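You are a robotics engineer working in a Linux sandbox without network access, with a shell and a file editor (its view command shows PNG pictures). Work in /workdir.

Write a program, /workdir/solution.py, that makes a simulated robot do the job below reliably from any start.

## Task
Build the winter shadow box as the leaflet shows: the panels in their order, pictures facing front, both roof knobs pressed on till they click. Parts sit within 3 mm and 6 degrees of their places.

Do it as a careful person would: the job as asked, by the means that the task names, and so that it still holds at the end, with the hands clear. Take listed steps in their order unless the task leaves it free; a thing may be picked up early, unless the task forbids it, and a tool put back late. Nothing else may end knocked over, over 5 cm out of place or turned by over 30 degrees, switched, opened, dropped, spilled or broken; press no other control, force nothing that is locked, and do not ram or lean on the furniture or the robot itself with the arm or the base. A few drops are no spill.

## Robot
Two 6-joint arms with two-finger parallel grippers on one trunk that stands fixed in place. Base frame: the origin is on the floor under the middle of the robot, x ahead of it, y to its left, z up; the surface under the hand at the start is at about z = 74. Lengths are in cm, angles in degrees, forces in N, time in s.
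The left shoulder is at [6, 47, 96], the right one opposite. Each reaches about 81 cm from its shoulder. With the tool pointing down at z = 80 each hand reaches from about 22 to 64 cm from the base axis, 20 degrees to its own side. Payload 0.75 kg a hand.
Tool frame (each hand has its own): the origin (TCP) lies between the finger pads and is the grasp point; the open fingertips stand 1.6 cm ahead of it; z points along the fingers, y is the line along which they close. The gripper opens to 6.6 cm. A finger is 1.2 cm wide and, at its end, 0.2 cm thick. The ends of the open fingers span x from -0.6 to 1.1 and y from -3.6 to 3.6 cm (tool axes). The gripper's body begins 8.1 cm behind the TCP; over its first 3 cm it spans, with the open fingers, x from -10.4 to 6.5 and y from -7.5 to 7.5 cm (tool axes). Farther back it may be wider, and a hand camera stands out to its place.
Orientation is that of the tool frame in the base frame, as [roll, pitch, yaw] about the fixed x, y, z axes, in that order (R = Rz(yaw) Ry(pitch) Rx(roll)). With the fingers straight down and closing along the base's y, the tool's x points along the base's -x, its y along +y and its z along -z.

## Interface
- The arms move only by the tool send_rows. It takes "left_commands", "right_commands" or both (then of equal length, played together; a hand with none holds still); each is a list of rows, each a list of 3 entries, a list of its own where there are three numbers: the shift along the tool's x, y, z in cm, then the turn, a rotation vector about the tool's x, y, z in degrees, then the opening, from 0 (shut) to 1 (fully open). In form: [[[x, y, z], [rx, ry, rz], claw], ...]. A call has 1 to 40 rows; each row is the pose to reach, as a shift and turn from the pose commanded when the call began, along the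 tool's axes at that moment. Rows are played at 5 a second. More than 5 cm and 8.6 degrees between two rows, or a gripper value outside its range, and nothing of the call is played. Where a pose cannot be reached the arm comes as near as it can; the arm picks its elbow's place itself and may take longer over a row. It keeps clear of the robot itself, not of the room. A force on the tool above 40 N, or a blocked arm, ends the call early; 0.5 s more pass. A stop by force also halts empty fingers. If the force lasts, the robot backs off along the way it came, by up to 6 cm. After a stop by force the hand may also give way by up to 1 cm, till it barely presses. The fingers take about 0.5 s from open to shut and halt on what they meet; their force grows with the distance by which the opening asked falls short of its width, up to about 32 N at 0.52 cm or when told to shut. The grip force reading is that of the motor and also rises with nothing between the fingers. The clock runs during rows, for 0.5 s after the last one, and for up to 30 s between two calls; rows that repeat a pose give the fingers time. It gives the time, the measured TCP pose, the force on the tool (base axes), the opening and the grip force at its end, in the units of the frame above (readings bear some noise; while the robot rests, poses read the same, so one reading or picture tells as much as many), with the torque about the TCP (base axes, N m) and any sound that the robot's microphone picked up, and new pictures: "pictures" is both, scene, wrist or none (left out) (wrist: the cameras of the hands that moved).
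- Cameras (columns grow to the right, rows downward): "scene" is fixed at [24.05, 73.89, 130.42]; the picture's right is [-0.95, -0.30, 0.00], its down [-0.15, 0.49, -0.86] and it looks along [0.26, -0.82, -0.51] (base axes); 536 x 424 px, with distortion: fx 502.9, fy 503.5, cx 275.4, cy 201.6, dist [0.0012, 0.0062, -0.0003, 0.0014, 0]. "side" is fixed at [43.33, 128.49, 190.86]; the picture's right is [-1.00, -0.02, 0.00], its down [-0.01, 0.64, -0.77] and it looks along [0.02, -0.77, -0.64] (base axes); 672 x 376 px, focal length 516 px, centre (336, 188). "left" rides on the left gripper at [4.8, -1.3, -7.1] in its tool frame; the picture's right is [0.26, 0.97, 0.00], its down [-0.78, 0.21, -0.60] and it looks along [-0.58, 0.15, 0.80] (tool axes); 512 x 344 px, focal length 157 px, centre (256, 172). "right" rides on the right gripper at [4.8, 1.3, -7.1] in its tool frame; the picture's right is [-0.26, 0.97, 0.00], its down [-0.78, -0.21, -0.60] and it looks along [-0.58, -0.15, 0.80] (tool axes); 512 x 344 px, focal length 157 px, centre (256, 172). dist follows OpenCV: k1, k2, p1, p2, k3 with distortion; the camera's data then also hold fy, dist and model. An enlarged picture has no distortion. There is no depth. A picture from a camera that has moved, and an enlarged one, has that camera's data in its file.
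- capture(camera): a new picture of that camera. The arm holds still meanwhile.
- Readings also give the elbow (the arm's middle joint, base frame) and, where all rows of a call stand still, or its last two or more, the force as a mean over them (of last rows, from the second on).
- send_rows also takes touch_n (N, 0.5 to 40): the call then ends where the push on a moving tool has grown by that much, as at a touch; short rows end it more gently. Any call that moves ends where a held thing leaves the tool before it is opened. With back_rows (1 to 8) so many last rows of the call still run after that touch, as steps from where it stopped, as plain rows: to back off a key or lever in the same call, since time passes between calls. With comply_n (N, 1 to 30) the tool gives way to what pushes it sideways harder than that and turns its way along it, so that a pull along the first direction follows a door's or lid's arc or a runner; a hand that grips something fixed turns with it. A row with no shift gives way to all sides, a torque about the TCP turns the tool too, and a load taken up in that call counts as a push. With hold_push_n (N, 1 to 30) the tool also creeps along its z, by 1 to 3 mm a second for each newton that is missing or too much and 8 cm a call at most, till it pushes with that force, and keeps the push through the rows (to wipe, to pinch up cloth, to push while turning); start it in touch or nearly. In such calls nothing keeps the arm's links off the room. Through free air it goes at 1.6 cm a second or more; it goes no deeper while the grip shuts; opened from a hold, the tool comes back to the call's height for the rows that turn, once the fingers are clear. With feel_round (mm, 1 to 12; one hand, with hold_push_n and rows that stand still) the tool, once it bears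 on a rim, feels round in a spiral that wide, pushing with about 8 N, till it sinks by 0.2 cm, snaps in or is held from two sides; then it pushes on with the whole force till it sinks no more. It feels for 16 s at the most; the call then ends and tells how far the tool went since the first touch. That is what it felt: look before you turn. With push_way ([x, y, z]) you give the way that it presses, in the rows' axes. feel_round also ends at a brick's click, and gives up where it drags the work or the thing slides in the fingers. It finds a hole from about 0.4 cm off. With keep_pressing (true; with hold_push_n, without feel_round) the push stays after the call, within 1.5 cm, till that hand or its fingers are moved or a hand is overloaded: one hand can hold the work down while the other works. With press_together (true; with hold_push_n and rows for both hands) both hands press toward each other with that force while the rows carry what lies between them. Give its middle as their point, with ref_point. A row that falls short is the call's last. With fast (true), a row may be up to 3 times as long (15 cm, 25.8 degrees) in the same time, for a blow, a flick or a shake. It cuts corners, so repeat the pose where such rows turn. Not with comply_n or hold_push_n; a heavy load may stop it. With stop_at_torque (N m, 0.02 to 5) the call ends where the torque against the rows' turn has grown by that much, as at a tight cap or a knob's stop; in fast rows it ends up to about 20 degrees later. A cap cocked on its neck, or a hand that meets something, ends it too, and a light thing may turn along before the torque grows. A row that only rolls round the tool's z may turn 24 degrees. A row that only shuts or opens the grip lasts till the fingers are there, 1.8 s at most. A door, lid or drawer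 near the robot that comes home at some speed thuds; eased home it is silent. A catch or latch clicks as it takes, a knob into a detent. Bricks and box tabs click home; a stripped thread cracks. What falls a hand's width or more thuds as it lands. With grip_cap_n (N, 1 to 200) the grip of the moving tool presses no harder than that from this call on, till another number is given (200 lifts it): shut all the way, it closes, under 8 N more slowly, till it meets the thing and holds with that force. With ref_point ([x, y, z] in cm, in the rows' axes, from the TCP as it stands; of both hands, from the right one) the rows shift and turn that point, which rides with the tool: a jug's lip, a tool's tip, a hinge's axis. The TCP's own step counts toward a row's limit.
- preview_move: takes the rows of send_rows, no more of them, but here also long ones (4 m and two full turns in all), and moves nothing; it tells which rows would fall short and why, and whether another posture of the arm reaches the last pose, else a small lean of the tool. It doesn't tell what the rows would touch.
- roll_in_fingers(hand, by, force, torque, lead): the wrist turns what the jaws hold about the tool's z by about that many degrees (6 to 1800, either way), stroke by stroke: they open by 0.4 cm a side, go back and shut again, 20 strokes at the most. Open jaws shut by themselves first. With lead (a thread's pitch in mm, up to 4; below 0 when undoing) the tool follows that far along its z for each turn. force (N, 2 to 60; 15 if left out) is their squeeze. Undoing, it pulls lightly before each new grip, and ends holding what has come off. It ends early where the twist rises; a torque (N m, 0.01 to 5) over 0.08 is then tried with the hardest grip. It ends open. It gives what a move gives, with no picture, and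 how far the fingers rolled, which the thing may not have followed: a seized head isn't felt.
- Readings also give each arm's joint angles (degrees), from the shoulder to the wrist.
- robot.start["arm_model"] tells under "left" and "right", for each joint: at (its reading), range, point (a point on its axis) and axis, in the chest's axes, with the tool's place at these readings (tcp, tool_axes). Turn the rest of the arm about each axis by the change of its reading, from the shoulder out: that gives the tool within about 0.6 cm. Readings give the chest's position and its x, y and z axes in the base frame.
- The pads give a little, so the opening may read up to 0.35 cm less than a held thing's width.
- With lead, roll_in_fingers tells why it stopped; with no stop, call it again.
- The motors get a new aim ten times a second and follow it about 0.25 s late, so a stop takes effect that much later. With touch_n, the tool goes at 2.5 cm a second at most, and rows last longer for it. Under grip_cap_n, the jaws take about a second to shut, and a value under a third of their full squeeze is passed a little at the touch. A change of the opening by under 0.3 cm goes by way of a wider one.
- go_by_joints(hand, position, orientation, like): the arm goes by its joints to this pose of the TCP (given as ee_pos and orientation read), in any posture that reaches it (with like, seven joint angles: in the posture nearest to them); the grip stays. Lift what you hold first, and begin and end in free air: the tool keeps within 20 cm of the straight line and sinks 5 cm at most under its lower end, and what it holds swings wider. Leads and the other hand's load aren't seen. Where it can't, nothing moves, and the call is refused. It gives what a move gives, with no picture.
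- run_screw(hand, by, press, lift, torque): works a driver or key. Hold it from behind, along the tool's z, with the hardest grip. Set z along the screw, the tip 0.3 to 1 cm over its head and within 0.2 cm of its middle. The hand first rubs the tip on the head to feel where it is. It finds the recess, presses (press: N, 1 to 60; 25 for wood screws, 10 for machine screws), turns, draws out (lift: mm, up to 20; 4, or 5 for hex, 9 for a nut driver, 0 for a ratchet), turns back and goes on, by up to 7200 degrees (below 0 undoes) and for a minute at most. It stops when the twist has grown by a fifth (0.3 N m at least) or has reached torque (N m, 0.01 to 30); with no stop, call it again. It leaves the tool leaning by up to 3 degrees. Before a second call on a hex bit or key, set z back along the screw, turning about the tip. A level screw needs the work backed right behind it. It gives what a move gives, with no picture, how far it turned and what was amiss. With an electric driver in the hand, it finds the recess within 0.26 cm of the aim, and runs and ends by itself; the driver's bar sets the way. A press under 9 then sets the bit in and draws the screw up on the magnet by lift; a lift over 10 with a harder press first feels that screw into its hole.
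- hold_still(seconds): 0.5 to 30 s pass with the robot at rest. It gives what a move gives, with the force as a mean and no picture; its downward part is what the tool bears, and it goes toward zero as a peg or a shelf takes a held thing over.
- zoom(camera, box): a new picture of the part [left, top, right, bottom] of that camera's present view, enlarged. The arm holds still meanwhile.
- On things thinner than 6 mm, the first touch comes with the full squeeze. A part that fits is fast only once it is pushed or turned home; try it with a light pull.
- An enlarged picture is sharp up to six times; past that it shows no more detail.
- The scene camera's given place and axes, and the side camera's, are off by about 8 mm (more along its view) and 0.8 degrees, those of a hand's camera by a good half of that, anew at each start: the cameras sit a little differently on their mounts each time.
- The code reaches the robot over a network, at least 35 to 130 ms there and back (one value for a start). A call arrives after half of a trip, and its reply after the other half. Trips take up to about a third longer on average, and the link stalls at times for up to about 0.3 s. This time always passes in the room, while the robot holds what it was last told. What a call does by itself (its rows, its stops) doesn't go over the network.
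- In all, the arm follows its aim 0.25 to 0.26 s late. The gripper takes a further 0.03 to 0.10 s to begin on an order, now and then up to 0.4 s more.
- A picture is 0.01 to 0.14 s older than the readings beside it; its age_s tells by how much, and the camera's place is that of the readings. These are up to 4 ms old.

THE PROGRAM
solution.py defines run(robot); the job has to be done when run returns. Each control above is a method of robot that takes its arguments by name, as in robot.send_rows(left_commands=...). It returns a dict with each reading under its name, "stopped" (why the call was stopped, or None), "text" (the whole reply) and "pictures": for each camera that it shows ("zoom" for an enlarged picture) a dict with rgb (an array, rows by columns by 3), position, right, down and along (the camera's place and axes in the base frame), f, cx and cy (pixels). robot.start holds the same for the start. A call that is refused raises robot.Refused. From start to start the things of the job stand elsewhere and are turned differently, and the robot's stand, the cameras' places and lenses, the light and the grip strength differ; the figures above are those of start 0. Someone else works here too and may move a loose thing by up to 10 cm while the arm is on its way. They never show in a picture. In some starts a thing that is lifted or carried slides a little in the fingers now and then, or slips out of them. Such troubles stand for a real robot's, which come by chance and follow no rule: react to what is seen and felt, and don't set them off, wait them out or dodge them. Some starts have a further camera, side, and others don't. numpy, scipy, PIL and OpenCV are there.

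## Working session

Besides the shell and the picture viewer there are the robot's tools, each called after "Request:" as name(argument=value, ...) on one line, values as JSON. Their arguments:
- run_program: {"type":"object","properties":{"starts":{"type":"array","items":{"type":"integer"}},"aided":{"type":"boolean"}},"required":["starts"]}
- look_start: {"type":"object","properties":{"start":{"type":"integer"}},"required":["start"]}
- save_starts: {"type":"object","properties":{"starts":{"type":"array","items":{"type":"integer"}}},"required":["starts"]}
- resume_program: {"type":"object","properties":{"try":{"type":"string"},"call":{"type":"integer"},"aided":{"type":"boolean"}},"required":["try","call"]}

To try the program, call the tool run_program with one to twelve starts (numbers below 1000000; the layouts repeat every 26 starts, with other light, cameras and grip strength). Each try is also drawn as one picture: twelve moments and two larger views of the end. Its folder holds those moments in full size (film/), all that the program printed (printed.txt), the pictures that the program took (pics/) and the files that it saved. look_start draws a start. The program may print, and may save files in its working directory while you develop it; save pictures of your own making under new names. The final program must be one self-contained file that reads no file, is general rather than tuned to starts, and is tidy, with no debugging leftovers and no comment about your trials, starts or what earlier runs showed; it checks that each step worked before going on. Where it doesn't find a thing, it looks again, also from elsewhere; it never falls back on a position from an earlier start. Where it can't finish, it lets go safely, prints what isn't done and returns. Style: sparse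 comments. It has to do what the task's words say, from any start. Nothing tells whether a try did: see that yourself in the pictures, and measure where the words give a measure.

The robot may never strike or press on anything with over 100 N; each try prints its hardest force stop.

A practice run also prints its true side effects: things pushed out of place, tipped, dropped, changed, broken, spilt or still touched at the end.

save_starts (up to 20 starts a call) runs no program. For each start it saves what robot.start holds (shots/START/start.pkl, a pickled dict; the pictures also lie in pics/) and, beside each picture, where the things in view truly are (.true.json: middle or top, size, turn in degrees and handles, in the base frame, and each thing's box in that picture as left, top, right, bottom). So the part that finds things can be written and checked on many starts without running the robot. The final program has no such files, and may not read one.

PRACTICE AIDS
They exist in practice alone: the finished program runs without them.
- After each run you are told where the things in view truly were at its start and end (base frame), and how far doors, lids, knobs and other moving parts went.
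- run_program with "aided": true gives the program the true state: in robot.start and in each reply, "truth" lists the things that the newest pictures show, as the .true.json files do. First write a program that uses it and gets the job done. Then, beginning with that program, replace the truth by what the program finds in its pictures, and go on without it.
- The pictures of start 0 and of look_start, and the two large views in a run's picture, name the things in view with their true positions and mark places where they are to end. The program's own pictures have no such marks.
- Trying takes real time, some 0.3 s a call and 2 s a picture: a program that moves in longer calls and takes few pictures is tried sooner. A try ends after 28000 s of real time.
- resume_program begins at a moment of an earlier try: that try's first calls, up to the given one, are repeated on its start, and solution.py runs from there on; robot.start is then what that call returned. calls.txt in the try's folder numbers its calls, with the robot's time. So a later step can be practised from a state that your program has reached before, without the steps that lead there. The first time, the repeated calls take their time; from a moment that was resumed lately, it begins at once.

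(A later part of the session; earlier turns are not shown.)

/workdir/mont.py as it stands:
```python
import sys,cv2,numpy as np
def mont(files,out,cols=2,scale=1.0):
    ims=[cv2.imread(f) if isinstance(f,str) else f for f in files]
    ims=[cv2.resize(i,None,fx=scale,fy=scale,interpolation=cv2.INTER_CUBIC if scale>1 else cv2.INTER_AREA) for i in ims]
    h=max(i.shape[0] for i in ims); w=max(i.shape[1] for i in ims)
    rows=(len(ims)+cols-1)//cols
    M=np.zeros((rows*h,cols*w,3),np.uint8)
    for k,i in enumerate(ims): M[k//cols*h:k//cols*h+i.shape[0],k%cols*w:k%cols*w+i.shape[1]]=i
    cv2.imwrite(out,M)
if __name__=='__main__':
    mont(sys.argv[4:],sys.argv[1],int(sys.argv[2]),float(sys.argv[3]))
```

Request:
run_program(starts=[330,331,332,333], aided=true)

```text
start 330: the program ran to its end; ended at 588 s after 286 calls; force stops 0; side effects: none; picture: runs/029_start330/film.png
truly, at the start (base frame, cm): grooved frame middle [37.2, -6.1, 81.1], turned 82.0 degrees; arch panel middle [59.7, 15.2, 79.6], turned -90.0 degrees; snowman panel middle [66.3, -19.2, 79.6], turned -90.0 degrees; fir panel middle [45.5, 15.2, 79.6], turned -90.0 degrees; cottage panel middle [52.5, -19.2, 79.6], turned -90.0 degrees; tower panel middle [66.5, 15.2, 79.6], turned -90.0 degrees; mountain panel middle [59.5, -19.2, 79.6], turned -90.0 degrees; sky panel middle [52.3, 15.2, 79.6], turned -90.0 degrees; roof board middle [70.8, -34.9, 75.7], turned 169.0 degrees; battery tea light middle [58.9, 30.4, 76.4], turned 16.0 degrees; battery tea light middle [50.4, 37.8, 76.2], turned 138.0 degrees; roof knob middle [45.0, -21.0, 75.6], turned 90.0 degrees; roof knob middle [45.0, -29.0, 75.6], turned 90.0 degrees; folded blue t-shirt middle [59.7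, 75.0, 77.1], turned -89.0 degrees; folded blue t-shirt middle [60.7, 75.4, 75.0], turned -91.0 degrees; slotted kit board middle [55.5, -2.0, 75.1], turned -90.0 degrees
truly, at the end (base frame, cm): grooved frame middle [29.6, -0.1, 80.7], turned -89.0 degrees; arch panel middle [59.8, 15.2, 79.6], turned -90.0 degrees; snowman panel middle [66.3, -19.2, 79.6], turned -90.0 degrees; fir panel middle [45.5, 15.2, 79.6], turned -90.0 degrees; cottage panel middle [52.5, -19.2, 79.6], turned -90.0 degrees; tower panel middle [66.5, 15.2, 79.6], turned -90.0 degrees; mountain panel middle [59.5, -19.2, 79.6], turned -90.0 degrees; sky panel middle [52.3, 15.2, 79.6], turned -90.0 degrees; roof board middle [70.8, -34.9, 75.7], turned 169.0 degrees; battery tea light middle [36.2, -4.0, 77.6], turned 3.0 degrees; battery tea light middle [36.1, 3.9, 77.6], turned 107.0 degrees; roof knob middle [45.0, -21.0, 75.6], turned 90.0 degrees; roof knob middle [45.0, -29.0, 75.6], turned 90.0 degrees
FAILED roof the roof cannot be brought to its place
cpu 110 wall 799

start 331: the program ran to its end; ended at 941 s after 506 calls; force stops 0; side effects: none; picture: runs/029_start331/film.png
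truly, at the start (base frame, cm): grooved frame middle [38.8, -4.6, 81.1], turned -71.0 degrees; arch panel middle [59.7, 15.2, 79.6], turned -90.0 degrees; snowman panel middle [66.3, -19.2, 79.6], turned -90.0 degrees; fir panel middle [45.5, 15.2, 79.6], turned -90.0 degrees; cottage panel middle [52.5, -19.2, 79.6], turned -90.0 degrees; tower panel middle [66.5, 15.2, 79.6], turned -90.0 degrees; mountain panel middle [59.5, -19.2, 79.6], turned -90.0 degrees; sky panel middle [52.3, 15.2, 79.6], turned -90.0 degrees; roof board middle [70.3, -37.3, 75.7], turned -3.0 degrees; battery tea light middle [39.2, 13.4, 76.2], turned -145.0 degrees; battery tea light middle [37.6, 26.6, 75.8], turned 57.0 degrees; roof knob middle [44.2, -20.0, 75.6], turned 39.0 degrees; roof knob middle [45.0, -29.0, 75.6], turned 90.0 degrees; slotted kit board middle [55.5, -2.0, 75.1], turned -90.0 degrees
truly, at the end (base frame, cm): grooved frame middle [30.1, 0.2, 80.7], turned -90.0 degrees; arch panel middle [59.7, 15.2, 79.6], turned -90.0 degrees; snowman panel middle [66.3, -19.2, 79.6], turned -90.0 degrees; fir panel middle [45.5, 15.2, 79.6], turned -90.0 degrees; cottage panel middle [52.5, -19.2, 79.6], turned -90.0 degrees; tower panel middle [66.5, 15.2, 79.6], turned -90.0 degrees; mountain panel middle [59.5, -19.2, 79.6], turned -90.0 degrees; sky panel middle [52.3, 15.2, 79.6], turned -90.0 degrees; roof board middle [27.6, 0.2, 87.0], turned 90.0 degrees; battery tea light middle [36.7, -3.8, 77.6], turned 105.0 degrees; battery tea light middle [36.7, 4.2, 77.6], turned 44.0 degrees; roof knob middle [31.7, 19.4, 74.9], turned 150.0 degrees; roof knob middle [45.0, -29.0, 75.6], turned 90.0 degrees
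FAILED knob 1 the knob cannot be brought to its place
cpu 150 wall 1329

start 332: the program ran to its end; ended at 807 s after 427 calls; force stops 1, the hardest at 40 N; side effects: none; picture: runs/029_start332/film.png
truly, at the start (base frame, cm): grooved frame middle [57.1, -2.0, 81.3], turned -90.0 degrees; arch panel middle [59.7, 15.2, 79.6], turned -90.0 degrees; snowman panel middle [66.3, -19.2, 79.6], turned -90.0 degrees; fir panel middle [45.5, 15.2, 79.6], turned -90.0 degrees; cottage panel middle [52.5, -19.2, 79.6], turned -90.0 degrees; tower panel middle [66.5, 15.2, 79.6], turned -90.0 degrees; mountain panel middle [59.5, -19.2, 79.6], turned -90.0 degrees; sky panel middle [52.3, 15.2, 79.6], turned -90.0 degrees; roof board middle [63.2, -40.3, 75.7], turned 115.0 degrees; battery tea light middle [37.1, 12.8, 75.8], turned 172.0 degrees; battery tea light middle [45.6, 37.5, 76.3], turned 174.0 degrees; roof knob middle [45.0, -21.0, 75.6], turned 90.0 degrees; roof knob middle [45.0, -29.0, 75.6], turned 90.0 degrees; slotted kit board middle [55.5, -2.0, 75.1], turned -90.0 degrees
truly, at the end (base frame, cm): grooved frame middle [30.3, 0.1, 80.7], turned -91.0 degrees; arch panel middle [59.8, 15.2, 79.6], turned -90.0 degrees; snowman panel middle [66.3, -19.2, 79.6], turned -90.0 degrees; fir panel middle [45.5, 15.2, 79.6], turned -90.0 degrees; cottage panel middle [52.5, -19.2, 79.6], turned -90.0 degrees; tower panel middle [66.5, 15.2, 79.6], turned -90.0 degrees; mountain panel middle [59.5, -19.2, 79.6], turned -90.0 degrees; sky panel middle [52.3, 15.2, 79.6], turned -90.0 degrees; roof board middle [27.7, 0.1, 87.0], turned -91.0 degrees; battery tea light middle [36.8, -4.0, 77.6], turned 66.0 degrees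; battery tea light middle [36.9, 4.0, 77.6], turned 129.0 degrees; roof knob middle [27.6, -7.0, 87.4], turned -31.0 degrees; roof knob middle [27.8, 7.2, 87.4], turned -16.0 degrees
cpu 95 wall 1048

start 333: the program ran to its end; ended at 1067 s after 607 calls; force stops 0; side effects: none; picture: runs/029_start333/film.png
truly, at the start (base frame, cm): grooved frame middle [57.1, -2.0, 81.3], turned -90.0 degrees; arch panel middle [59.7, 15.2, 79.6], turned -90.0 degrees; snowman panel middle [66.3, -19.2, 79.6], turned -90.0 degrees; fir panel middle [45.5, 15.2, 79.6], turned -90.0 degrees; cottage panel middle [52.5, -19.2, 79.6], turned -90.0 degrees; tower panel middle [66.5, 15.2, 79.6], turned -90.0 degrees; mountain panel middle [59.5, -19.2, 79.6], turned -90.0 degrees; sky panel middle [52.3, 15.2, 79.6], turned -90.0 degrees; roof board middle [58.6, -38.2, 75.7], turned -103.0 degrees; battery tea light middle [35.5, -2.9, 75.8], turned 141.0 degrees; battery tea light middle [34.7, 5.3, 75.8], turned 14.0 degrees; roof knob middle [45.0, -21.0, 75.6], turned 90.0 degrees; roof knob middle [45.0, -29.0, 75.6], turned 90.0 degrees; folded blue t-shirt middle [59.7, 75.0, 77.1], turned -89.0 degrees; folded blue t-shirt middle [60.7, 75.4, 75.0], turned -91.0 degrees
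truly, at the end (base frame, cm): grooved frame middle [29.8, -0.1, 80.7], turned -88.0 degrees; arch panel middle [59.8, 15.2, 79.6], turned -90.0 degrees; snowman panel middle [66.3, -19.2, 79.6], turned -90.0 degrees; fir panel middle [45.5, 15.2, 79.6], turned -90.0 degrees; cottage panel middle [52.5, -19.2, 79.6], turned -90.0 degrees; tower panel middle [66.5, 15.2, 79.6], turned -90.0 degrees; mountain panel middle [59.5, -19.2, 79.6], turned -90.0 degrees; sky panel middle [52.3, 15.2, 79.6], turned -90.0 degrees; roof board middle [27.2, -0.2, 87.0], turned -88.0 degrees; battery tea light middle [36.2, 4.0, 77.6], turned -117.0 degrees; battery tea light middle [36.5, -4.0, 77.6], turned -92.0 degrees; roof knob middle [27.5, -7.3, 87.5], turned -11.0 degrees; roof knob middle [27.0, 6.9, 87.4], turned -21.0 degrees
FAILED knob 2 the knob cannot be brought to its place
cpu 134 wall 1610
```

```bash
cd /workdir; for s in 330 331 332 333; do echo == $s; grep -E "BIAS|TROUBLE|FAILED|STOP|SOUND|placed|choose (roof|knob)" runs/029_start$s/notes.txt | cut -c1-150; echo sunk: $(grep -c "] sunk" runs/029_start$s/notes.txt); done
```

```text
== 330
[76 228s] BIAS tea light [0.29 0.08 0.  ]
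[246 504s] placed tea light [-0.01 -0.05  0.13  0.63  1.3  -0.  ] ('|', array([36.5,  3.6, 77.7]), -30, 'T', [36.1, 3.8, 77.6], 107.0, 0) ('|', array(
[258 540s] BIAS tea light [-0.3   0.05  0.  ]
[284 577s] placed tea light [-0.01  0.08  0.12 -0.13 -0.11 -0.  ] ('|', array([36.5, -4.1, 77.7]), -14, 'T', [36.2, -4.0, 77.6], 3.0, 0) ('|', array([
[284 577s] choose roof None
[284 577s] choose roof None
[284 577s] choose roof None
[284 577s] TROUBLE the roof cannot be brought to its place
[284 577s] choose roof None
[284 577s] choose roof None
[284 577s] choose roof None
[284 577s] TROUBLE the roof cannot be brought to its place
[284 577s] choose roof None
[284 577s] choose roof None
[284 577s] choose roof None
[284 577s] TROUBLE the roof cannot be brought to its place
[284 577s] choose roof None
[284 577s] choose roof None
[284 577s] choose roof None
[284 577s] TROUBLE the roof cannot be brought to its place
[284 577s] choose roof None
[284 577s] choose roof None
[284 577s] choose roof None
[284 577s] TROUBLE the roof cannot be brought to its place
[284 577s] FAILED roof the roof cannot be brought to its place
sunk: 13
== 331
[86 234s] BIAS tea light [0.25 0.17 0.  ]
[216 442s] placed tea light [ 0.09 -0.01  0.11  0.82  0.94  0.  ] ('|', array([36.5,  4.1, 77.7]), -15, 'T', [36.8, 4.6, 77.6], 44.0, 0) ('|', array([
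[228 477s] BIAS tea light [0.26 0.16 0.  ]
[291 584s] placed tea light [-0.03  0.01  0.04 -1.68  1.72  0.  ] ('|', array([36.5, -4. , 77.7]), -105, 'T', [36.9, -3.6, 77.6], 105.0, 0) ('|', arra
[291 584s] choose roof ('right', np.float64(1.8), array([-1.06,  0.  ,  2.43]), array([ 0.42, -0.  , -0.91]), 0, array([   9.,  -23.,   48.,   -6.,   
[304 627s] BIAS roof [ 0.3  -0.03  0.  ]
[422 789s] placed roof [-0.03 -0.03  0.05  0.21  0.43 -0.36] ('|', array([27.4,  0.1, 87.1]), 90, 'T', [27.7, 0.4, 87.0], 90.0, 0) ('|', array([30. , 
[422 789s] choose knob ('right', np.float64(2.3), array([0.  , 0.04, 2.39]), array([-0.  , -0.28, -0.96]), 0, array([ 40., -35.,  70., -10.,  65., 135
[434 822s] BIAS knob [ 0.03 -0.3   0.  ]
[492 908s] SOUND heard thud
[499 910s] TROUBLE the knob is not to be seen at the frame
[505 927s] choose knob None
[505 927s] choose knob None
[505 927s] choose knob None
[505 927s] TROUBLE the knob cannot be brought to its place
[505 927s] choose knob None
[505 927s] choose knob None
[505 927s] choose knob None
[505 927s] TROUBLE the knob cannot be brought to its place
[505 927s] choose knob None
[505 927s] choose knob None
[505 927s] choose knob None
[505 927s] TROUBLE the knob cannot be brought to its place
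[505 927s] choose knob None
[505 927s] choose knob None
[505 927s] choose knob None
[505 927s] TROUBLE the knob cannot be brought to its place
[505 927s] FAILED knob 1 the knob cannot be brought to its place
sunk: 23
== 332
[60 152s] STOP stopped in row 3 (right hand): the force on the tool passed its limit at 40 N (the readings are from after the stop); the commanded pos
[83 207s] BIAS tea light [-0.04  0.3   0.  ]
[107 240s] placed tea light [0.07 0.05 0.13 0.06 0.8  0.  ] ('|', array([37.4,  4.1, 77.7]), -46, 'T', [37.0, 4.2, 77.6], 129.0, 0) ('|', array([30.8,
[118 276s] BIAS tea light [ 0.29 -0.08  0.  ]
[263 503s] placed tea light [-0.02  0.03  0.08 -0.36  0.56  0.  ] ('|', array([37.3, -3.9, 77.7]), -106, 'T', [36.8, -3.9, 77.6], 65.0, 0) ('|', array
[263 503s] choose roof ('right', np.float64(1.9), array([ 0.82, -0.  ,  2.49]), array([-0.26,  0.  , -0.97]), 0, array([ 12., -21.,  42., -16.,  69., 
[275 540s] BIAS roof [0.13 0.27 0.  ]
[347 650s] placed roof [ 0.08  0.08  0.04 -0.22 -0.43  0.17] ('|', array([28.3,  0.3, 87. ]), -91, 'T', [27.8, 0.2, 87.0], -91.0, 0) ('|', array([30.8
[347 650s] choose knob ('right', np.float64(2.5), array([ 0.04, -0.  ,  2.39]), array([-0.28,  0.  , -0.96]), 0, array([  22.,  -36.,   73.,    6.,   
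[359 686s] BIAS knob [0.  0.3 0. ]
[380 722s] SOUND heard snap
[387 729s] placed knob [ 0.    0.01  0.02  0.13  0.39 -0.  ] ('|', array([28.2,  7.3, 87.3]), -106, 'T', [27.8, 7.3, 87.4], -16.0, 0) ('|', array([30.
[387 729s] choose knob ('right', np.float64(0.0), array([-0.42,  0.  ,  2.2 ]), array([ 0.,  0., -1.]), 0, array([  34.,  -39.,   78.,   -1.,   53., -
[399 762s] BIAS knob [0.3  0.02 0.  ]
[418 791s] SOUND heard snap
[425 798s] placed knob [0.05 0.03 0.11 0.35 0.11 0.  ] ('|', array([28. , -6.9, 87.3]), -120, 'T', [27.6, -7.0, 87.4], -31.0, 0) ('|', array([30.7,  0
sunk: 16
== 333
[106 259s] BIAS tea light [ 0.14 -0.27  0.  ]
[182 376s] placed tea light [-0.06  0.08  0.11  0.42  0.23 -0.  ] ('|', array([35.4,  4.2, 77.9]), 105, 'T', [36.1, 4.1, 77.6], -118.0, 0) ('|', array
[193 409s] BIAS tea light [-0.09  0.28  0.  ]
[214 436s] placed tea light [ 0.03  0.06  0.11 -0.17  0.25  0.  ] ('|', array([35.8, -3.8, 77.9]), -105, 'T', [36.3, -3.9, 77.6], -93.0, 0) ('|', arra
[214 436s] choose roof ('right', np.float64(0.8), array([ 0.42, -0.  ,  2.5 ]), array([ 0.,  0., -1.]), 0, array([ 12., -31.,  60.,  -5.,  58., -66.])
[225 469s] BIAS roof [ 0.25 -0.16  0.  ]
[327 612s] placed roof [-0.04  0.06  0.06  0.08  0.34  0.09] ('|', array([26.4, -0. , 87.2]), 91, 'T', [27.0, -0.1, 87.0], -89.0, 0) ('|', array([29.1
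[327 612s] choose knob ('right', np.float64(2.2), array([ 0.04, -0.  ,  2.39]), array([-0.28,  0.  , -0.96]), 0, array([  24.,  -38.,   77.,    2.,   
[338 643s] BIAS knob [ 0.16 -0.25  0.  ]
[357 669s] SOUND heard snap
[364 675s] placed knob [-0.03  0.02  0.03  0.21  0.18 -0.  ] ('|', array([26.4,  7.1, 87.4]), -104, 'T', [27.0, 7.1, 87.4], -22.0, 0) ('|', array([29.
[364 675s] choose knob ('right', np.float64(0.0), array([-0.42,  0.  ,  2.2 ]), array([ 0.,  0., -1.]), 0, array([  36.,  -41.,   81.,   -5.,   47., -
[375 706s] BIAS knob [0.24 0.18 0.  ]
[601 1051s] TROUBLE the knob does not go down into its place
[602 1053s] TROUBLE the knob cannot be brought to its place
[602 1053s] TROUBLE the knob cannot be brought to its place
[602 1053s] TROUBLE the knob cannot be brought to its place
[602 1053s] TROUBLE the knob cannot be brought to its place
[602 1053s] FAILED knob 2 the knob cannot be brought to its place
sunk: 32
```

```bash
cd /workdir && awk -F'[][ ]' '$2>=434' runs/029_start331/notes.txt | grep -v "look\|choose knob None" | cut -c1-200 | head -70
```

```text
[434 822s] BIAS knob [ 0.03 -0.3   0.  ]
[436 822s] sink [0.   0.24 3.59] ('|', array([27.3,  7.1, 90.9]), 150, 'T', [27.6, 7.5, 90.9], -169.0, 1) ('|', array([30. ,  0.1, 80.8]), -90, 'T', [30.3, 0.4, 80.7], -90.0, 0)
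[438 827s] align 0 [0.   0.24 2.07] -> [0.01 0.14 0.05]
[440 827s] sink [0.08 0.11 1.55] ('|', array([27.2,  7. , 88.9]), 150, 'T', [27.5, 7.4, 88.9], -170.0, 5) ('|', array([30. ,  0.1, 80.8]), -90, 'T', [30.3, 0.4, 80.7], -90.0, 0)
[448 845s] align 3 [0.08 0.11 0.03] -> [ 0.06 -0.01 -0.05]
[449 847s] press 0 [ 0.18  0.03 -0.33] [3.1 5.5 5.3] 1.68            
[450 848s] press 0.0 [ 0.2   0.08 -0.36] [ 7.  12.1  6.9] 1.68             
[451 850s] press 1.5 [ 0.12  0.08 -0.38] [ 0.6 -2.3  9.2] 1.68              
[452 851s] press 3.0 [-0.09 -0.17 -0.52] [ -4.4 -15.4   8.4] 1.7               
[453 852s] press 3.0 [-0.16 -0.09 -0.53] [ -5.2 -16.    8.9] 1.7                
[454 854s] press 4.5 [-0.19 -0.08 -0.54] [ -4.1 -11.2  13.3] 1.7                 
[455 855s] press 6.0 [-0.19 -0.07 -0.55] [-2.8 -4.3 19. ] 1.7                  
[456 857s] press 7.5 [-0.24 -0.11 -0.85] [ -5.2 -11.5  17.9] 1.7                   
[457 858s] press 7.5 [-0.39 -0.21 -2.09] [ -8.6 -17.2  13.8] 1.62                    
[458 859s] sunk [ 0.06 -0.27 -0.27] [-10.2 -23.   -1.6]
[460 859s] sink [ 0.52 -0.46 -0.25] ('|', array([26.7,  6.8, 87.1]), 151, 'T', [26.9, 7.1, 88.2], -166.0, 45) ('|', array([30. ,  0.2, 80.8]), -91, 'T', [30.2, 0.6, 80.7], -91.0, 0)
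[463 866s] align 0 [ 0.52 -0.46 -1.77] -> [-0.08 -0.02 -0.01]
[465 866s] sink [ 0.17 -0.16  2.48] ('|', array([27. ,  7.1, 89.8]), 149, 'T', [27.3, 7.6, 89.9], -168.0, 46) ('|', array([30. ,  0.2, 80.8]), -91, 'T', [30.2, 0.6, 80.7], -91.0, 0)
[473 884s] align 3 [ 0.17 -0.16  0.96] -> [-0.04 -0.   -0.18]
[474 885s] press 0 [-0.04  0.2  -0.25] [0.7 1.6 5.3] 1.62                                 
[475 886s] press 1.5 [-0.04  0.29 -0.44] [10.2 28.2 12.1] 1.62                                  
[476 888s] press 1.5 [-0.12  0.1  -0.3 ] [ 5.8 16.8  0. ] 1.62                                   
[477 889s] press 3.0 [-0.15  0.11 -0.38] [-3.4 -5.1  8.4] 1.62                                    
[478 891s] press 4.5 [-0.14  0.17 -0.51] [ 7.1 22.7 16.1] 1.62                                     
[479 892s] press 4.5 [-0.11  0.23 -0.61] [ 5.8 21.8 15. ] 1.62                                      
[480 894s] press 6.0 [-0.19  0.06 -1.02] [ 7.5 24.9 18.8] 1.62                                       
[481 895s] press 6.0 [-0.19  0.06 -1.02] [ 8.4 27.1 21.9] 1.62                                        
[482 896s] sunk [-0.15 -0.17  0.5 ] [ 8.6 17.5 10.9]
[484 896s] sink [-0.08 -0.16  0.55] ('|', array([26.7,  6.9, 87.9]), 150, 'T', [27.4, 8.1, 88.1], -157.0, 26) ('|', array([29.9, -0. , 80.8]), -90, 'T', [30.1, 0.2, 80.7], -90.0, 0)
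[485 899s] press 0 [-0.    0.12 -0.  ] [ 5.5 14.9 13.1] 1.62                                          
[486 900s] press 2.0 [-0.    0.08  0.  ] [-0.2  0.1 12.3] 1.62                                           
[487 902s] press 4.0 [-0.    0.07 -0.  ] [ 7.5 20.  19.8] 1.62                                            
[488 903s] press 6.0 [-0.01 -0.   -0.  ] [ 5.3 18.6 18.1] 1.62                                             
[489 905s] press 8.0 [-0.02 -0.   -0.01] [ 7.9 20.5 24.7] 1.62                                              
[492 908s] SOUND heard thud
[499 910s] TROUBLE the knob is not to be seen at the frame
[505 927s]     tumble knob [31.44 19.12 74.66] [-0.5  -0.86  0.05] [0.95 0.94 0.75] -0.1 33
[505 927s]     tumble knob [31.37 19.08 75.06] [-0.14 -0.4  -0.91] [0.89 0.9  0.62] 0.0 22
[505 927s]     tumble knob [31.45 19.2  75.19] [0.16 0.4  0.9 ] [0.9  0.9  0.62] 0.2 22
[505 927s]     tumble knob [31.43 19.09 74.57] [-0.5  -0.83  0.26] [0.9  0.94 0.75] -0.3 32
[505 927s]     tumble knob [31.44 19.12 74.67] [-0.5  -0.86  0.04] [0.93 0.93 0.78] -0.1 35
[505 927s]     tumble knob [31.45 19.14 74.71] [-0.44 -0.82 -0.36] [0.95 0.8  0.65] -0.3 27
[505 927s] spotted knob [-0.5  -0.86  0.04] ('|', array([31.4, 19.1, 74.7]), -30, 'T', [31.7, 19.4, 74.9], 150.0, 88)
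[505 927s] TROUBLE the knob cannot be brought to its place
[505 927s] TROUBLE the knob cannot be brought to its place
[505 927s] TROUBLE the knob cannot be brought to its place
[505 927s] TROUBLE the knob cannot be brought to its place
[505 927s] FAILED knob 1 the knob cannot be brought to its place
```

```bash
cd /workdir && awk -F'[][ ]' '$2>=375' runs/029_start333/notes.txt | grep -E "sink|sunk|TROUBLE|SOUND" | cut -c1-130 | head -50
```

```text
[377 706s] sink [-0.15 -0.04  4.26] ('|', array([26.6, -7.2, 91.7]), -120, 'T', [27.3, -7.2, 91.6], -30.0, 1) ('|', array([29. ,  
[381 710s] sink [0.1  0.08 1.41] ('|', array([26.8, -7.4, 88.8]), -119, 'T', [27.5, -7.4, 88.8], -30.0, 2) ('|', array([29. ,  0. 
[392 728s] sunk [-0.1  -0.23 -0.33] [-2.1 -2.2  6.2]
[394 728s] sink [ 0.22 -0.44  0.37] ('|', array([26.3, -7.6, 87.8]), -119, 'T', [27.0, -7.5, 87.8], -15.0, 32) ('|', array([29.1, 
[407 748s] sunk [-0.12  0.1   0.34] [-3.1 -6.1  5.1]
[409 748s] sink [-0.34  0.21  0.61] ('|', array([26.9, -7. , 88. ]), -120, 'T', [27.9, -6.6, 88.2], -14.0, 22) ('|', array([29. , 
[421 769s] sunk [-0.15  0.13  0.57] [-2.3 -3.4  6.8]
[423 769s] sink [-0.74  0.54  0.86] ('|', array([27.2, -6.7, 88.2]), -120, 'T', [27.9, -6.8, 88.3], -15.0, 26) ('|', array([29. , 
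[443 805s] sunk [-0.    0.07  0.8 ] [1.9 2.  9.9]
[445 805s] sink [ 0.33 -0.1   1.13] ('|', array([26.6, -7.7, 88.5]), -120, 'T', [27.3, -7.8, 88.5], -13.0, 7) ('|', array([29. ,  
[454 819s] sunk [-0.    0.06  1.09] [ 2.1  6.2 10.1]
[456 819s] sink [0.06 0.04 1.15] ('|', array([26.7, -7.4, 88.5]), -120, 'T', [27.5, -7.5, 88.5], -12.0, 5) ('|', array([29. ,  0. 
[466 836s] sunk [-0.03  0.17  1.1 ] [ 0.2 -0.3 10.7]
[468 836s] sink [0.03 0.17 1.13] ('|', array([26.9, -7.4, 88.5]), -120, 'T', [27.6, -7.4, 88.5], -12.0, 5) ('|', array([29. ,  0. 
[478 854s] sunk [-0.07 -0.13  1.11] [-0.3  3.  12.2]
[480 854s] sink [-0.03 -0.19  1.12] ('|', array([26.5, -7.3, 88.5]), -120, 'T', [27.3, -7.3, 88.5], -12.0, 4) ('|', array([29.1,  
[491 873s] sunk [0.21 0.04 1.08] [ 4.3 10.  13.7]
[493 873s] sink [0.22 0.04 1.15] ('|', array([26.7, -7.6, 88.5]), -119, 'T', [27.5, -7.6, 88.5], -12.0, 3) ('|', array([29.1,  0. 
[506 896s] sunk [-0.28  0.15  1.12] [-0.9 -1.1 10.7]
[508 896s] sink [-0.21  0.13  1.14] ('|', array([26.8, -7.1, 88.5]), -119, 'T', [27.6, -7.1, 88.5], -12.0, 4) ('|', array([29.1,  
[521 920s] sunk [ 0.19 -0.25  1.14] [-3.  -5.4  5.6]
[523 920s] sink [ 0.19 -0.28  1.13] ('|', array([26.4, -7.5, 88.5]), -120, 'T', [27.2, -7.6, 88.5], -12.0, 4) ('|', array([29.1,  
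[540 950s] sunk [0.07 0.26 1.12] [-0.8  4.6 13.1]
[542 950s] sink [0.03 0.11 1.15] ('|', array([26.9, -7.4, 88.6]), -119, 'T', [27.7, -7.5, 88.5], -11.0, 4) ('|', array([29.1, -0. 
[557 980s] sunk [-0.27 -0.05  1.14] [-3.1 -6.2  5.5]
[559 980s] sink [-0.25 -0.17  1.18] ('|', array([26.7, -7.2, 88.6]), -119, 'T', [27.5, -7.2, 88.5], -11.0, 4) ('|', array([29.2, -
[566 992s] sunk [ 0.34 -0.07  1.16] [ 2.2  6.4 12. ]
[568 992s] sink [ 0.32 -0.09  1.17] ('|', array([26.8, -7.8, 88.6]), -118, 'T', [27.6, -7.8, 88.5], -11.0, 4) ('|', array([29.2, -
[584 1022s] sunk [-0.26  0.28  1.14] [-0.4  4.6 10.6]
[586 1022s] sink [-0.23  0.23  1.15] ('|', array([27.2, -7.2, 88.5]), -119, 'T', [28.0, -7.2, 88.5], -11.0, 4) ('|', array([29.2, 
[601 1051s] sunk [-0.05 -0.36  1.14] [1.4 2.4 8.5]
[601 1051s] TROUBLE the knob does not go down into its place
[602 1053s] TROUBLE the knob cannot be brought to its place
[602 1053s] TROUBLE the knob cannot be brought to its place
[602 1053s] TROUBLE the knob cannot be brought to its place
[602 1053s] TROUBLE the knob cannot be brought to its place
```

```bash
cd /workdir && cat > v/kp.py <<'EOF'
import glob,re,sys
for d in sorted(sum((glob.glob('runs/%s_start*'%r) for r in sys.argv[1:]),[])):
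    on=False; s=''
    for l in open(d+'/notes.txt'):
        if 'choose knob' in l: on=True
        m=re.search(r"\] press ([\d.]+) \[\s*(\S+)\s+(\S+)\s+([-\d.]+)\s*\]",l)
        if on and m: s+=' %g:%.2f'%(float(m.group(1)),float(m.group(4)))
        if on and 'SOUND' in l: s+=' '+l.split()[-1]
        if on and '] sunk' in l: s+=' SUNK'+re.search(r'([-\d.]+)\s*\] \[',l).group(1)
        if on and 'placed knob' in l: print(d[-3:],s); s=''; on=False
EOF
python3 v/kp.py 028 025 | head -48; grep -n "def knob_shape" -A14 src/b_shapes.py; grep -n "KNOB_TOP\|PEG_TOP\|ROOF_THICK" src/b_shapes.py | head
```

```text
312  0:-0.47 0:-0.79 0:-1.12 0:-1.37 snap 0:-1.51 SUNK-0.01
312  0:-0.36 0:-0.63 0:-0.95 0:-1.22 0:-1.44 snap 0:-1.54 SUNK-0.02
313  0:-0.34 0:-0.62 0:-0.87 0:-1.19 0:-1.34 snap 0:-1.44 SUNK0.09
313  0:-0.46 0:-0.66 0:-1.00 0:-1.31 snap 0:-1.48 SUNK0.06
314  0:-0.63 0:-1.00 0:-1.21 0:-1.36 snap 0:-1.53 SUNK-0.02
314  0:-0.21 0:-0.62 0:-0.89 0:-1.20 0:-1.37 snap 0:-1.47 SUNK0.05
315  0:-0.17 0:-0.58 0:-0.94 0:-1.23 snap 0:-1.38 SUNK0.14
315  0:-0.45 0:-0.60 0:-0.89 0:-1.21 snap 0:-1.43 SUNK0.06
316  0:-0.06 0:-0.29 0:-0.64 0:-0.93 0:-1.32 0:-1.53 snap 0:-1.60 SUNK-0.1
316  0:-0.57 0:-0.91 0:-1.32 snap 0:-1.54 SUNK-0.03
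317  0:-0.23 0:-0.56 0:-0.77 0:-1.05 snap 0:-1.42 SUNK0.09
317  0:-0.22 0:-0.46 0:-0.63 0:-0.92 0:-1.13 0:-1.33 snap 0:-1.49 SUNK0.03
318  0:-0.46 0:-0.79 0:-1.12 0:-1.32 snap 0:-1.41 SUNK0.12
318  0:-0.49 0:-0.82 0:-1.09 0:-1.38 snap 0:-1.49 SUNK0.03
319  0:-0.36 0:-0.59 0:-0.90 0:-1.08 0:-1.25 snap 0:-1.47 SUNK0.04
319  0:-0.35 0:-0.67 0:-1.05 0:-1.39 snap 0:-1.49 SUNK0.02
320  0:-0.22 0:-0.56 0:-0.85 0:-1.26 snap 0:-1.43 SUNK0.09
320  0:-0.49 0:-0.89 0:-1.22 snap 0:-1.46 SUNK0.06
321  0:-0.34 0:-0.70 0:-0.96 0:-1.36 snap 0:-1.46 SUNK0.05
321  0:-0.14 0:-0.57 0:-0.91 0:-1.28 snap 0:-1.50 SUNK0.02
322  0:-0.45 0:-0.60 0:-0.81 0:-1.00 0:-1.35 snap 0:-1.56 SUNK-0.04
322  0:-0.36 0:-0.78 0:-1.13 0:-1.39 snap 0:-1.51 SUNK0.01
323  0:-0.19 0:-0.43 0:-0.60 0:-0.80 0:-1.06 0:-1.30 snap 0:-1.49 SUNK0.03
323  0:-0.37 0:-0.63 0:-0.89 0:-1.15 0:-1.34 0:-1.38 snap 1.5:-1.57 SUNK-0.05
317  0:-0.43 0:-0.77 0:-1.08 0:-1.34 snap 0:-1.48 SUNK0.04
317  0:-0.43 0:-0.85 0:-1.19 snap 0:-1.47 SUNK0.03
324  0:-0.36 0:-0.67 0:-0.94 0:-1.13 0:-1.30 snap 0:-1.41 SUNK0.11
324  0:-0.31 0:-0.53 0:-0.85 0:-1.13 0:-1.33 snap 0:-1.44 SUNK0.07
327  0:-0.29 0:-0.54 0:-0.75 0:-0.96 0:-1.13 0:-1.23 snap 1.5:-1.49 SUNK0.02
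327  0:-0.14 0:-0.44 0:-0.78 0:-1.06 0:-1.33 snap 0:-1.49 SUNK0.02
328  0:-0.45 0:-0.67 0:-0.76 snap 1.5:-1.45 SUNK0.01
328  0:-0.42 0:-0.78 0:-1.27 snap 0:-1.51 SUNK-0.02
335  0:-0.41 0:-0.83 0:-1.20 snap 0:-1.36 SUNK0.15
335  0:-0.55 0:-0.94 0:-1.33 snap 0:-1.51 SUNK-0.
343  0:-0.43 0:-0.64 0:-0.85 0:-1.05 0:-1.19 0:-1.35 0:-1.42 snap 1.5:-1.52 SUNK0.
343  0:-0.21 0:-0.52 0:-0.77 0:-1.11 0:-1.37 snap 0:-1.46 SUNK0.05
349  0:-0.29 0:-0.56 0:-0.84 0:-1.24 snap 0:-1.49 SUNK0.03
349  0:-0.34 0:-0.85 0:-1.26 snap 0:-1.47 SUNK0.05
353  0:-0.22 0:-0.45 0:-0.79 0:-1.10 snap 0:-1.35 SUNK0.08
353  0:-0.29 0:-0.53 0:-0.80 0:-1.16 snap 0:-1.45 SUNK0.07
354  0:-0.23 0:-0.51 0:-0.76 0:-1.09 0:-1.38 snap 0:-1.48 SUNK0.03
354  0:-0.29 0:-0.61 0:-0.92 0:-1.18 snap 0:-1.43 SUNK0.07
359  0:-0.44 0:-0.92 0:-1.21 snap 0:-1.44 SUNK0.05
359  0:-0.44 0:-0.82 0:-1.16 snap 0:-1.48 SUNK0.03
369  0:-0.39 0:-0.72 0:-1.28 snap 0:-1.46 SUNK0.07
369  0:-0.08 0:-0.38 0:-0.77 0:-1.16 snap 0:-1.49 SUNK0.03
395  0:-0.41 0:-0.79 0:-1.16 snap 0:-1.48 SUNK0.03
395  0:-0.30 0:-0.77 0:-1.25 snap 0:-1.51 SUNK0.01
199:def knob_shape():
200-    s = Shape(convex=True)
201-    s.lathe(0, 0, domed(0.9, 0, KNOB_TOP, 0.6), "knob")
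202-    s.column(0.9, KNOB_TOP - 0.1)
203-    return s.done()
204-
205-
206-@functools.lru_cache(None)
207-def gripper_shape(gap, side):
208-    s = Shape(blur=0.2)
209-    sections = [(1.6, -0.1, 0.9, 0, 0.25), (-2.4, -1.55, 1.9, 0.3, 1.95), (-4.6, -2.4, 3.1, 0.45, 2.55), (-8.1, -2.7, 2.6, 0.55, 2.7)]
210-    for k in (1, -1):
211-        for pair in zip(sections, sections[1:]):
212-            s.hull([(p[i], k * (gap / 2 + p[j]), p[0]) for i in (1, 2) for j in (3, 4) for p in pair])
213-        tip, heel, back = (np.array([x, k * (gap / 2 + y), 1.6]) for x, y in ((0.9, 0), (-0.07, 0), (0.9, 0.23)))
120:FLOOR, WALL_TOP, RING_TOP, PEG_TOP, MAT_TOP = 1.8, 11.9, 2.28, 13.52, 0.6
124:ROOF_THICK, HANDLE_TOP, KNOB_TOP, PANEL_TOP = 0.45, 2.29, 1.95, 10.0
149:        s.lathe(x, y, [(0.3, top), (0.3, PEG_TOP - 0.2), (0.17, PEG_TOP)], "wood", 16)
150:        s.circle(x, y, PEG_TOP, 0.17, "wood", STEP, n=8)
151:        s.solid((x - 0.2, y - 0.2, top), (x + 0.2, y + 0.2, PEG_TOP - 0.1))
183:    s.box((-8, -6.6, 0), (8, 6.6, ROOF_THICK), "wood")
184:    s.box((-2.8, -0.75, ROOF_THICK), (2.8, 0.75, HANDLE_TOP), "wood", 0.3, foot=False)
186:        s.circle(x, 0, ROOF_THICK, 0.37, "wood", GAP, True, 16)
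201:    s.lathe(0, 0, domed(0.9, 0, KNOB_TOP, 0.6), "knob")
202:    s.column(0.9, KNOB_TOP - 0.1)
```

```bash
cd /workdir && cat src/e_fall.py; grep -n "def gripper_shape" -A32 src/b_shapes.py
```

```text
# ---------------------------------------------------------------- finding what has fallen

def marks(panel):
    """Points on a panel's faces that lack its paint and so tell its top from its foot: the window's end, or the moon."""
    if "sky" in panel.name:
        return np.array([(1.7, -0.2, z) for z in (7.2, 7.5, 7.8)])
    return np.array([(x, y, 1.6 if "arch" in panel.name else 8.3) for x in range(-4, 5) for y in (-0.2, 0.2)])


class Seeker(Finder):

    def __init__(self, robot):
        super().__init__(robot)
        self.mat_grey = {}

    def keep(self, view, thing):
        """Fix a picture as it was taken. For a white thing it is dimmed until the grey mat no longer passes for white."""
        camera, blocks = view.camera, self.belief.blocks(view, margin=400)
        mat = self.belief.colours(view, apply(self.board.world(), [(x, y, 0) for x in np.arange(-37.5, 38, 2) for y in np.arange(-13.5, 14, 2)]))
        if len(mat) > 30:
            self.mat_grey[camera] = np.median(mat)
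        if PALE[thing.shape.paint]:
            view.img, view.levels = 76 * np.maximum(view.img / self.mat_grey.get(camera, 120) - 0.45, 0), {}
        view.camera, view.hands = Node(camera.name, np.zeros(0, int)), {arm: blocks[arm] for arm in self.arms}
        view.camera.T, view.camera.basis = camera.world(), np.zeros((6, 0))
        return view

    def likely_spots(self, thing, views, near, level, tree):
        """Points near a place, within touch of something, round which two pictures show the thing's paint."""
        size, painted = thing.shape.size, 0
        spots = self.belief.rng.uniform((-20, -20, 0.2), (20, 20, 18), (800000 // 4 ** level, 3)) + (*near[:2], self.table.T[2, 3])
        for view in views:
            P = apply(inv(view.camera.world()), spots)
            width = int(1.4 * size * view.f / np.median(P[:, 2]) / 2 ** level) + 1
            paint, uv = cv2.blur(view.maps(level)[1][thing.shape.paint], (width, width)), view.project(P)
            u, v = np.clip(uv / 2 ** level + 1, 0, np.subtract(paint.shape[::-1], 1)).astype(int).T
            painted = painted + view.inside(uv) * (paint[v, u] > 0.3 / size ** 0.8)
        spots = spots[(painted >= 2) & (spots[:, 0] < 70)]
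        return spots[np.minimum(tree.query(spots, distance_upper_bound=size)[0], spots[:, 2] - self.ground(spots)) < size]

    def tumbles(self, thing, views, last, level, sway):
        """The poses, swayed by about so many degrees from its last one, in which a thing best fits the pictures' edges."""
        shape, pitch, rng, pts = thing.shape, 0.27 * 2 ** level, self.belief.rng, self.obstacles(None, [thing])
        tree, keys = spatial.cKDTree(pts), np.array([(0, 0, 0), 2 * shape.middle, shape.size * X * (level > 0)])

        def scored(R, spots):
            score = 0
            for view in views:
                back = inv(view.camera.world())
                S = thinned(outline(shape, back @ pose(spots[0] - R @ shape.middle, R), view, 2 ** level + 1, 400), 40)
                uv = view.project(np.float32(S["pts"]) + np.float32((spots - spots[0]) @ back[:3, :3].T)[:, None])
                score = score + view.rough_score(uv, S["normal"], S["paint"], level).sum(1)
            return score.max(), pose(spots[score.argmax()] - R @ shape.middle, R)

        def leading(found, count):
            best = []
            for score, T in sorted(found, key=lambda f: -f[0]):
                if (len(best) < count and all(np.abs(apply(T - B, keys)).max() > 2 * pitch for _, B in best)
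                        and tree.query(apply(T, shape.middle))[0] > 0.55 * (level == 0) and self.room(shape, T, pts) > -1.5 and apply(T, shape.middle)[0] < 72):
                    best.append((score, T))
            return best

        spots = self.likely_spots(thing, views, last[:3, 3], level, tree)
        angles = rng.normal((yaw_of(last), 0, 0), sway, (400 + 550 * level, 3))
        found = [scored(R, rng.choice(spots, 700)) for R in Rotation.from_euler("ZYX", angles, degrees=True).as_matrix() if len(spots)]
        for count, cm in ((60, 1.3 * pitch), (25, 0.8 * pitch), (12, 0.5 * pitch)):
            found = leading(found, count)
            found += [scored(T[:3, :3] @ cv2.Rodrigues(rng.normal(0, cm / shape.size, 3))[0], rng.normal(apply(T, shape.middle), cm, (80, 3)))
                      for _, T in found for _ in range(10)]
        return [T for _, T in leading(found, 6)]

    def drop_at(self, thing, T, cm, deg):
        """Believe a thing to lie in any position, within cm and deg."""
        self.belief.put(thing, inv(self.table.T) @ T, 0, self.table)
        self.belief.shake([thing], spread(cm, deg), T @ pose(thing.shape.middle))
        thing.buried, thing.fallen = 0.0, True

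    def fall(self, thing, T):
        """Take a thing to have fallen from a pose."""
        self.drop_at(thing, T, 1, 5)
        self.sought.append(thing)

    def right_way_up(self, panel, views, last):
        """Of the four poses in which a panel has the same outline, the true one. It tips over, but hardly spins round."""
        def support(T):
            self.drop_at(panel, T, 0.3, 2)
            colours = np.concatenate([self.belief.colours(view, apply(T, marks(panel))) for view in views])
            return 3 * T[2, 2] + (0.4 - likeness(colours, panel.shape.paint)).sum() / len(marks(panel))

        middle = pose(panel.shape.middle)
        flips = [panel.world() @ middle @ pose(R=np.diag([a, a * b, b])) @ inv(middle) for a in (1, -1) for b in (1, -1)]
        return max((T for T in flips if T[:3, 0] @ last[:3, 0] >= 0), key=support)

    def spot(self, arm, thing, views, last):
        """Search some pictures for a thing in any position near its last pose; tells whether it is there."""
        level, sway = (2, (35, 25, 70)) if thing in self.panels else (2, (90, 15, 15)) if thing is self.roof else (0, (180, 0, 70))
        guesses, options = self.tumbles(thing, views, last, level, sway), []
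        if guesses:
            views = views + [self.keep(self.view(arm, apply(guesses[0], thing.shape.skin), 1.5), thing)]
        for T in guesses:
            self.drop_at(thing, T, 0.15 * 2 ** level + 0.15, 5 if level else 15)
            fits = []
            for view in views * 2:
                self.belief.loosen(thing, spread(0.08, 0.3))
                fits.append(self.belief.fit(view, [thing]))
                if fits[-1]:
                    self.belief.accept(fits[-1])
            fits, T = [f for f in fits[len(views):] if f], thing.world()
            shares, gap = [f["share"][0] for f in fits], self.room(thing.shape, T, self.obstacles(None, [thing]))
            note("    tumble", thing.name, apply(T, thing.shape.middle), T[:3, 2], np.array(shares), round(gap, 1), round(sum(f["merit"] for f in fits)))
            if len(fits) > 2 and min(shares) > 0.45 and np.mean(shares) > 0.68 and -0.9 < gap < 1.3:
                # Things mostly land upright, and a round one does not stay half tipped.
                options.append((sum(f["merit"] for f in fits) + 3 * (T[2, 2] > 0.85) - 6 * (not level and 0.4 < T[2, 2] < 0.85), T))
        if options:
            T = max(options, key=lambda o: o[0])[1]
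            self.drop_at(thing, T, 0.3, 2)
            self.drop_at(thing, self.right_way_up(thing, views, last) if thing in self.panels else T, 0.3, 2 if level else 6)
            self.sought.remove(thing)
            note("spotted", thing.name, thing.T[:3, 2], truly(self, thing))
        thing.known = bool(options)
        return thing.known

    def seek(self, thing):
        """Find a fallen thing: in any position near its last place, or else standing anywhere."""
        last, views = thing.world(), []
        thing.known, (x, y) = False, last[:2, 3]
        at, arms = (np.clip(x, 26, 70), y, self.table.T[2, 3] + 3), sorted(self.arms, key=lambda arm: -arm.side * y)
        for i, dx, dy, z in ((0, -3, 5, 116), (0, 5, 20, 108), (1, -3, 16, 112), (0, -12, 14, 106), (1, 8, 12, 110), (0, 12, 4, 113)):
            arm = arms[i]
            with contextlib.suppress(Trouble):
                self.aside(self.other(arm))
                arm.grip = 1.0
                self.travel(arm, self.viewpoint(at, (np.clip(x + dx, 28, 45), y + dy * arm.side, z), -X))
                view = self.view(arm)
                self.study(view)
                views.append(self.keep(view, thing))
                if len(views) > 1 and self.spot(arm, thing, views[-3:], last):
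                    return
        self.drop_at(thing, last, 1, 5)
        if thing in self.panels:
            raise Trouble("the %s is not to be found" % thing.name)
        self.find(thing)
207:def gripper_shape(gap, side):
208-    s = Shape(blur=0.2)
209-    sections = [(1.6, -0.1, 0.9, 0, 0.25), (-2.4, -1.55, 1.9, 0.3, 1.95), (-4.6, -2.4, 3.1, 0.45, 2.55), (-8.1, -2.7, 2.6, 0.55, 2.7)]
210-    for k in (1, -1):
211-        for pair in zip(sections, sections[1:]):
212-            s.hull([(p[i], k * (gap / 2 + p[j]), p[0]) for i in (1, 2) for j in (3, 4) for p in pair])
213-        tip, heel, back = (np.array([x, k * (gap / 2 + y), 1.6]) for x, y in ((0.9, 0), (-0.07, 0), (0.9, 0.23)))
214-        s.edge(back, back + 2.2 * np.array([0.21, 0.434 * k, -1]), X, -X, "finger", OUTLINE, X + k * Y + Z)
215-        s.edge(tip, heel, X, -X, "finger", OUTLINE, 0.3 * Z - k * Y)
216-        s.edge(heel, heel + 4 * np.array([-0.362, 0.1 * k, -1]), X, -X, "finger", OUTLINE, -k * Y)
217-    s.solid((-2.5, -7.6, -10.4), (2.5, 7.6, -8.1))
218-    s.solid((2.5, -1.3 * side - 1.3, -9.8), (6.8, -1.3 * side + 1.3, -7.2))
219-    s.solid((-11, -2.3, -15.2), (-3, 2.3, -10.7))
220-    s.solid((-3.7, -3.3, -23), (3.3, 3.3, -10.4))
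221-    return s.done()
```

```bash
cd /workdir && awk -F'[][ ]' '$2>=381 && $2<=410' runs/029_start333/notes.txt | cut -c1-170; ls runs/029_start333/o039* runs/029_start333/o040*; python3 mont.py /tmp/m.png 4 0.62 runs/029_start333/o0380.jpg runs/029_start333/o0381.jpg runs/029_start333/o0393.jpg runs/029_start333/o0394.jpg runs/029_start331/o0459.jpg runs/029_start331/o0460.jpg runs/029_start331/o0464.jpg runs/029_start331/o0465.jpg
```

```text
[381 710s]   look right camera {'frame': 0.88, 'roof': 0.75, 'knob': 0.8} 
[381 710s] sink [0.1  0.08 1.41] ('|', array([26.8, -7.4, 88.8]), -119, 'T', [27.5, -7.4, 88.8], -30.0, 2) ('|', array([29. ,  0. , 80.8]), -89, 'T', [29.7, 0.0, 80.7], -
[383 716s] align 0 [ 0.1   0.08 -0.11] -> [ 0.02 -0.02  0.01]
[384 718s] press 0 [ 0.01  0.02 -0.24] [1.  1.9 5.1] 1.71      
[385 719s] press 0.0 [ 0.03  0.04 -0.37] [0.9 2.5 6.5] 1.71       
[386 720s] press 0.0 [ 0.05  0.07 -0.4 ] [ 3.1  6.2 13.5] 1.71        
[387 722s] press 1.5 [ 0.04  0.03 -0.52] [ 3.6 10.2 15.7] 1.71         
[388 723s] press 3.0 [-0.01 -0.02 -0.62] [ 0.9  5.4 17. ] 1.71          
[389 724s] press 4.5 [-0.07 -0.15 -0.87] [ 0.3  2.2 16.3] 1.68           
[390 726s] press 4.5 [-0.21 -0.02 -1.66] [-4.1 -4.3  9.1] 1.62            
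[391 727s] press 4.5 [-0.19  0.07 -1.85] [ 0.7  7.7 22.1] 1.62             
[392 728s] sunk [-0.1  -0.23 -0.33] [-2.1 -2.2  6.2]
[393 728s]   look left camera {'frame': 0.95, 'roof': 0.78, 'knob': 0.56} 
[394 728s]   look right camera {'frame': 0.86, 'roof': 0.78, 'knob': 0.47} 
[394 728s] sink [ 0.22 -0.44  0.37] ('|', array([26.3, -7.6, 87.8]), -119, 'T', [27.0, -7.5, 87.8], -15.0, 32) ('|', array([29.1,  0. , 80.8]), -89, 'T', [29.7, 0.0, 80.7
[397 734s] align 0 [ 0.22 -0.44 -1.15] -> [ 0.04 -0.01 -0.03]
[398 736s] press 0 [ 0.   -0.07 -0.26] [-0.6 -0.8  6.3] 1.62                  
[399 737s] press 0.0 [-0.01 -0.08 -0.31] [ 0.9  2.  10.8] 1.62                   
[400 738s] press 1.5 [ 0.02 -0.03 -0.5 ] [-1.1 -1.2 11.1] 1.62                    
[401 740s] press 1.5 [ 0.02 -0.01 -0.57] [-0.3  0.2 12.8] 1.62                     
[402 741s] press 3.0 [ 0.04  0.03 -0.86] [ 1.1 -0.6 14.1] 1.62                      
[403 743s] press 3.0 [ 0.04  0.06 -0.99] [-1.2 -3.2 13.8] 1.62                       
[404 744s] press 3.0 [ 0.07  0.08 -1.08] [ 2.   5.3 14.8] 1.62                        
[405 745s] press 4.5 [ 0.1   0.09 -1.17] [ 1.6  3.8 19. ] 1.62                         
[406 747s] press 6.0 [ 0.1   0.07 -1.17] [ 3.   4.4 24. ] 1.62                          
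[407 748s] sunk [-0.12  0.1   0.34] [-3.1 -6.1  5.1]
[408 748s]   look left camera {'frame': 0.95, 'roof': 0.82, 'knob': 0.83} 
[409 748s]   look right camera {'frame': 0.86, 'roof': 0.76} MISSED ['knob']
[409 748s] sink [-0.34  0.21  0.61] ('|', array([26.9, -7. , 88. ]), -120, 'T', [27.9, -6.6, 88.2], -14.0, 22) ('|', array([29. ,  0. , 80.8]), -89, 'T', [29.7, 0.0, 80.7
runs/029_start333/o0393.jpg
runs/029_start333/o0394.jpg
runs/029_start333/o0408.jpg
runs/029_start333/o0409.jpg
```

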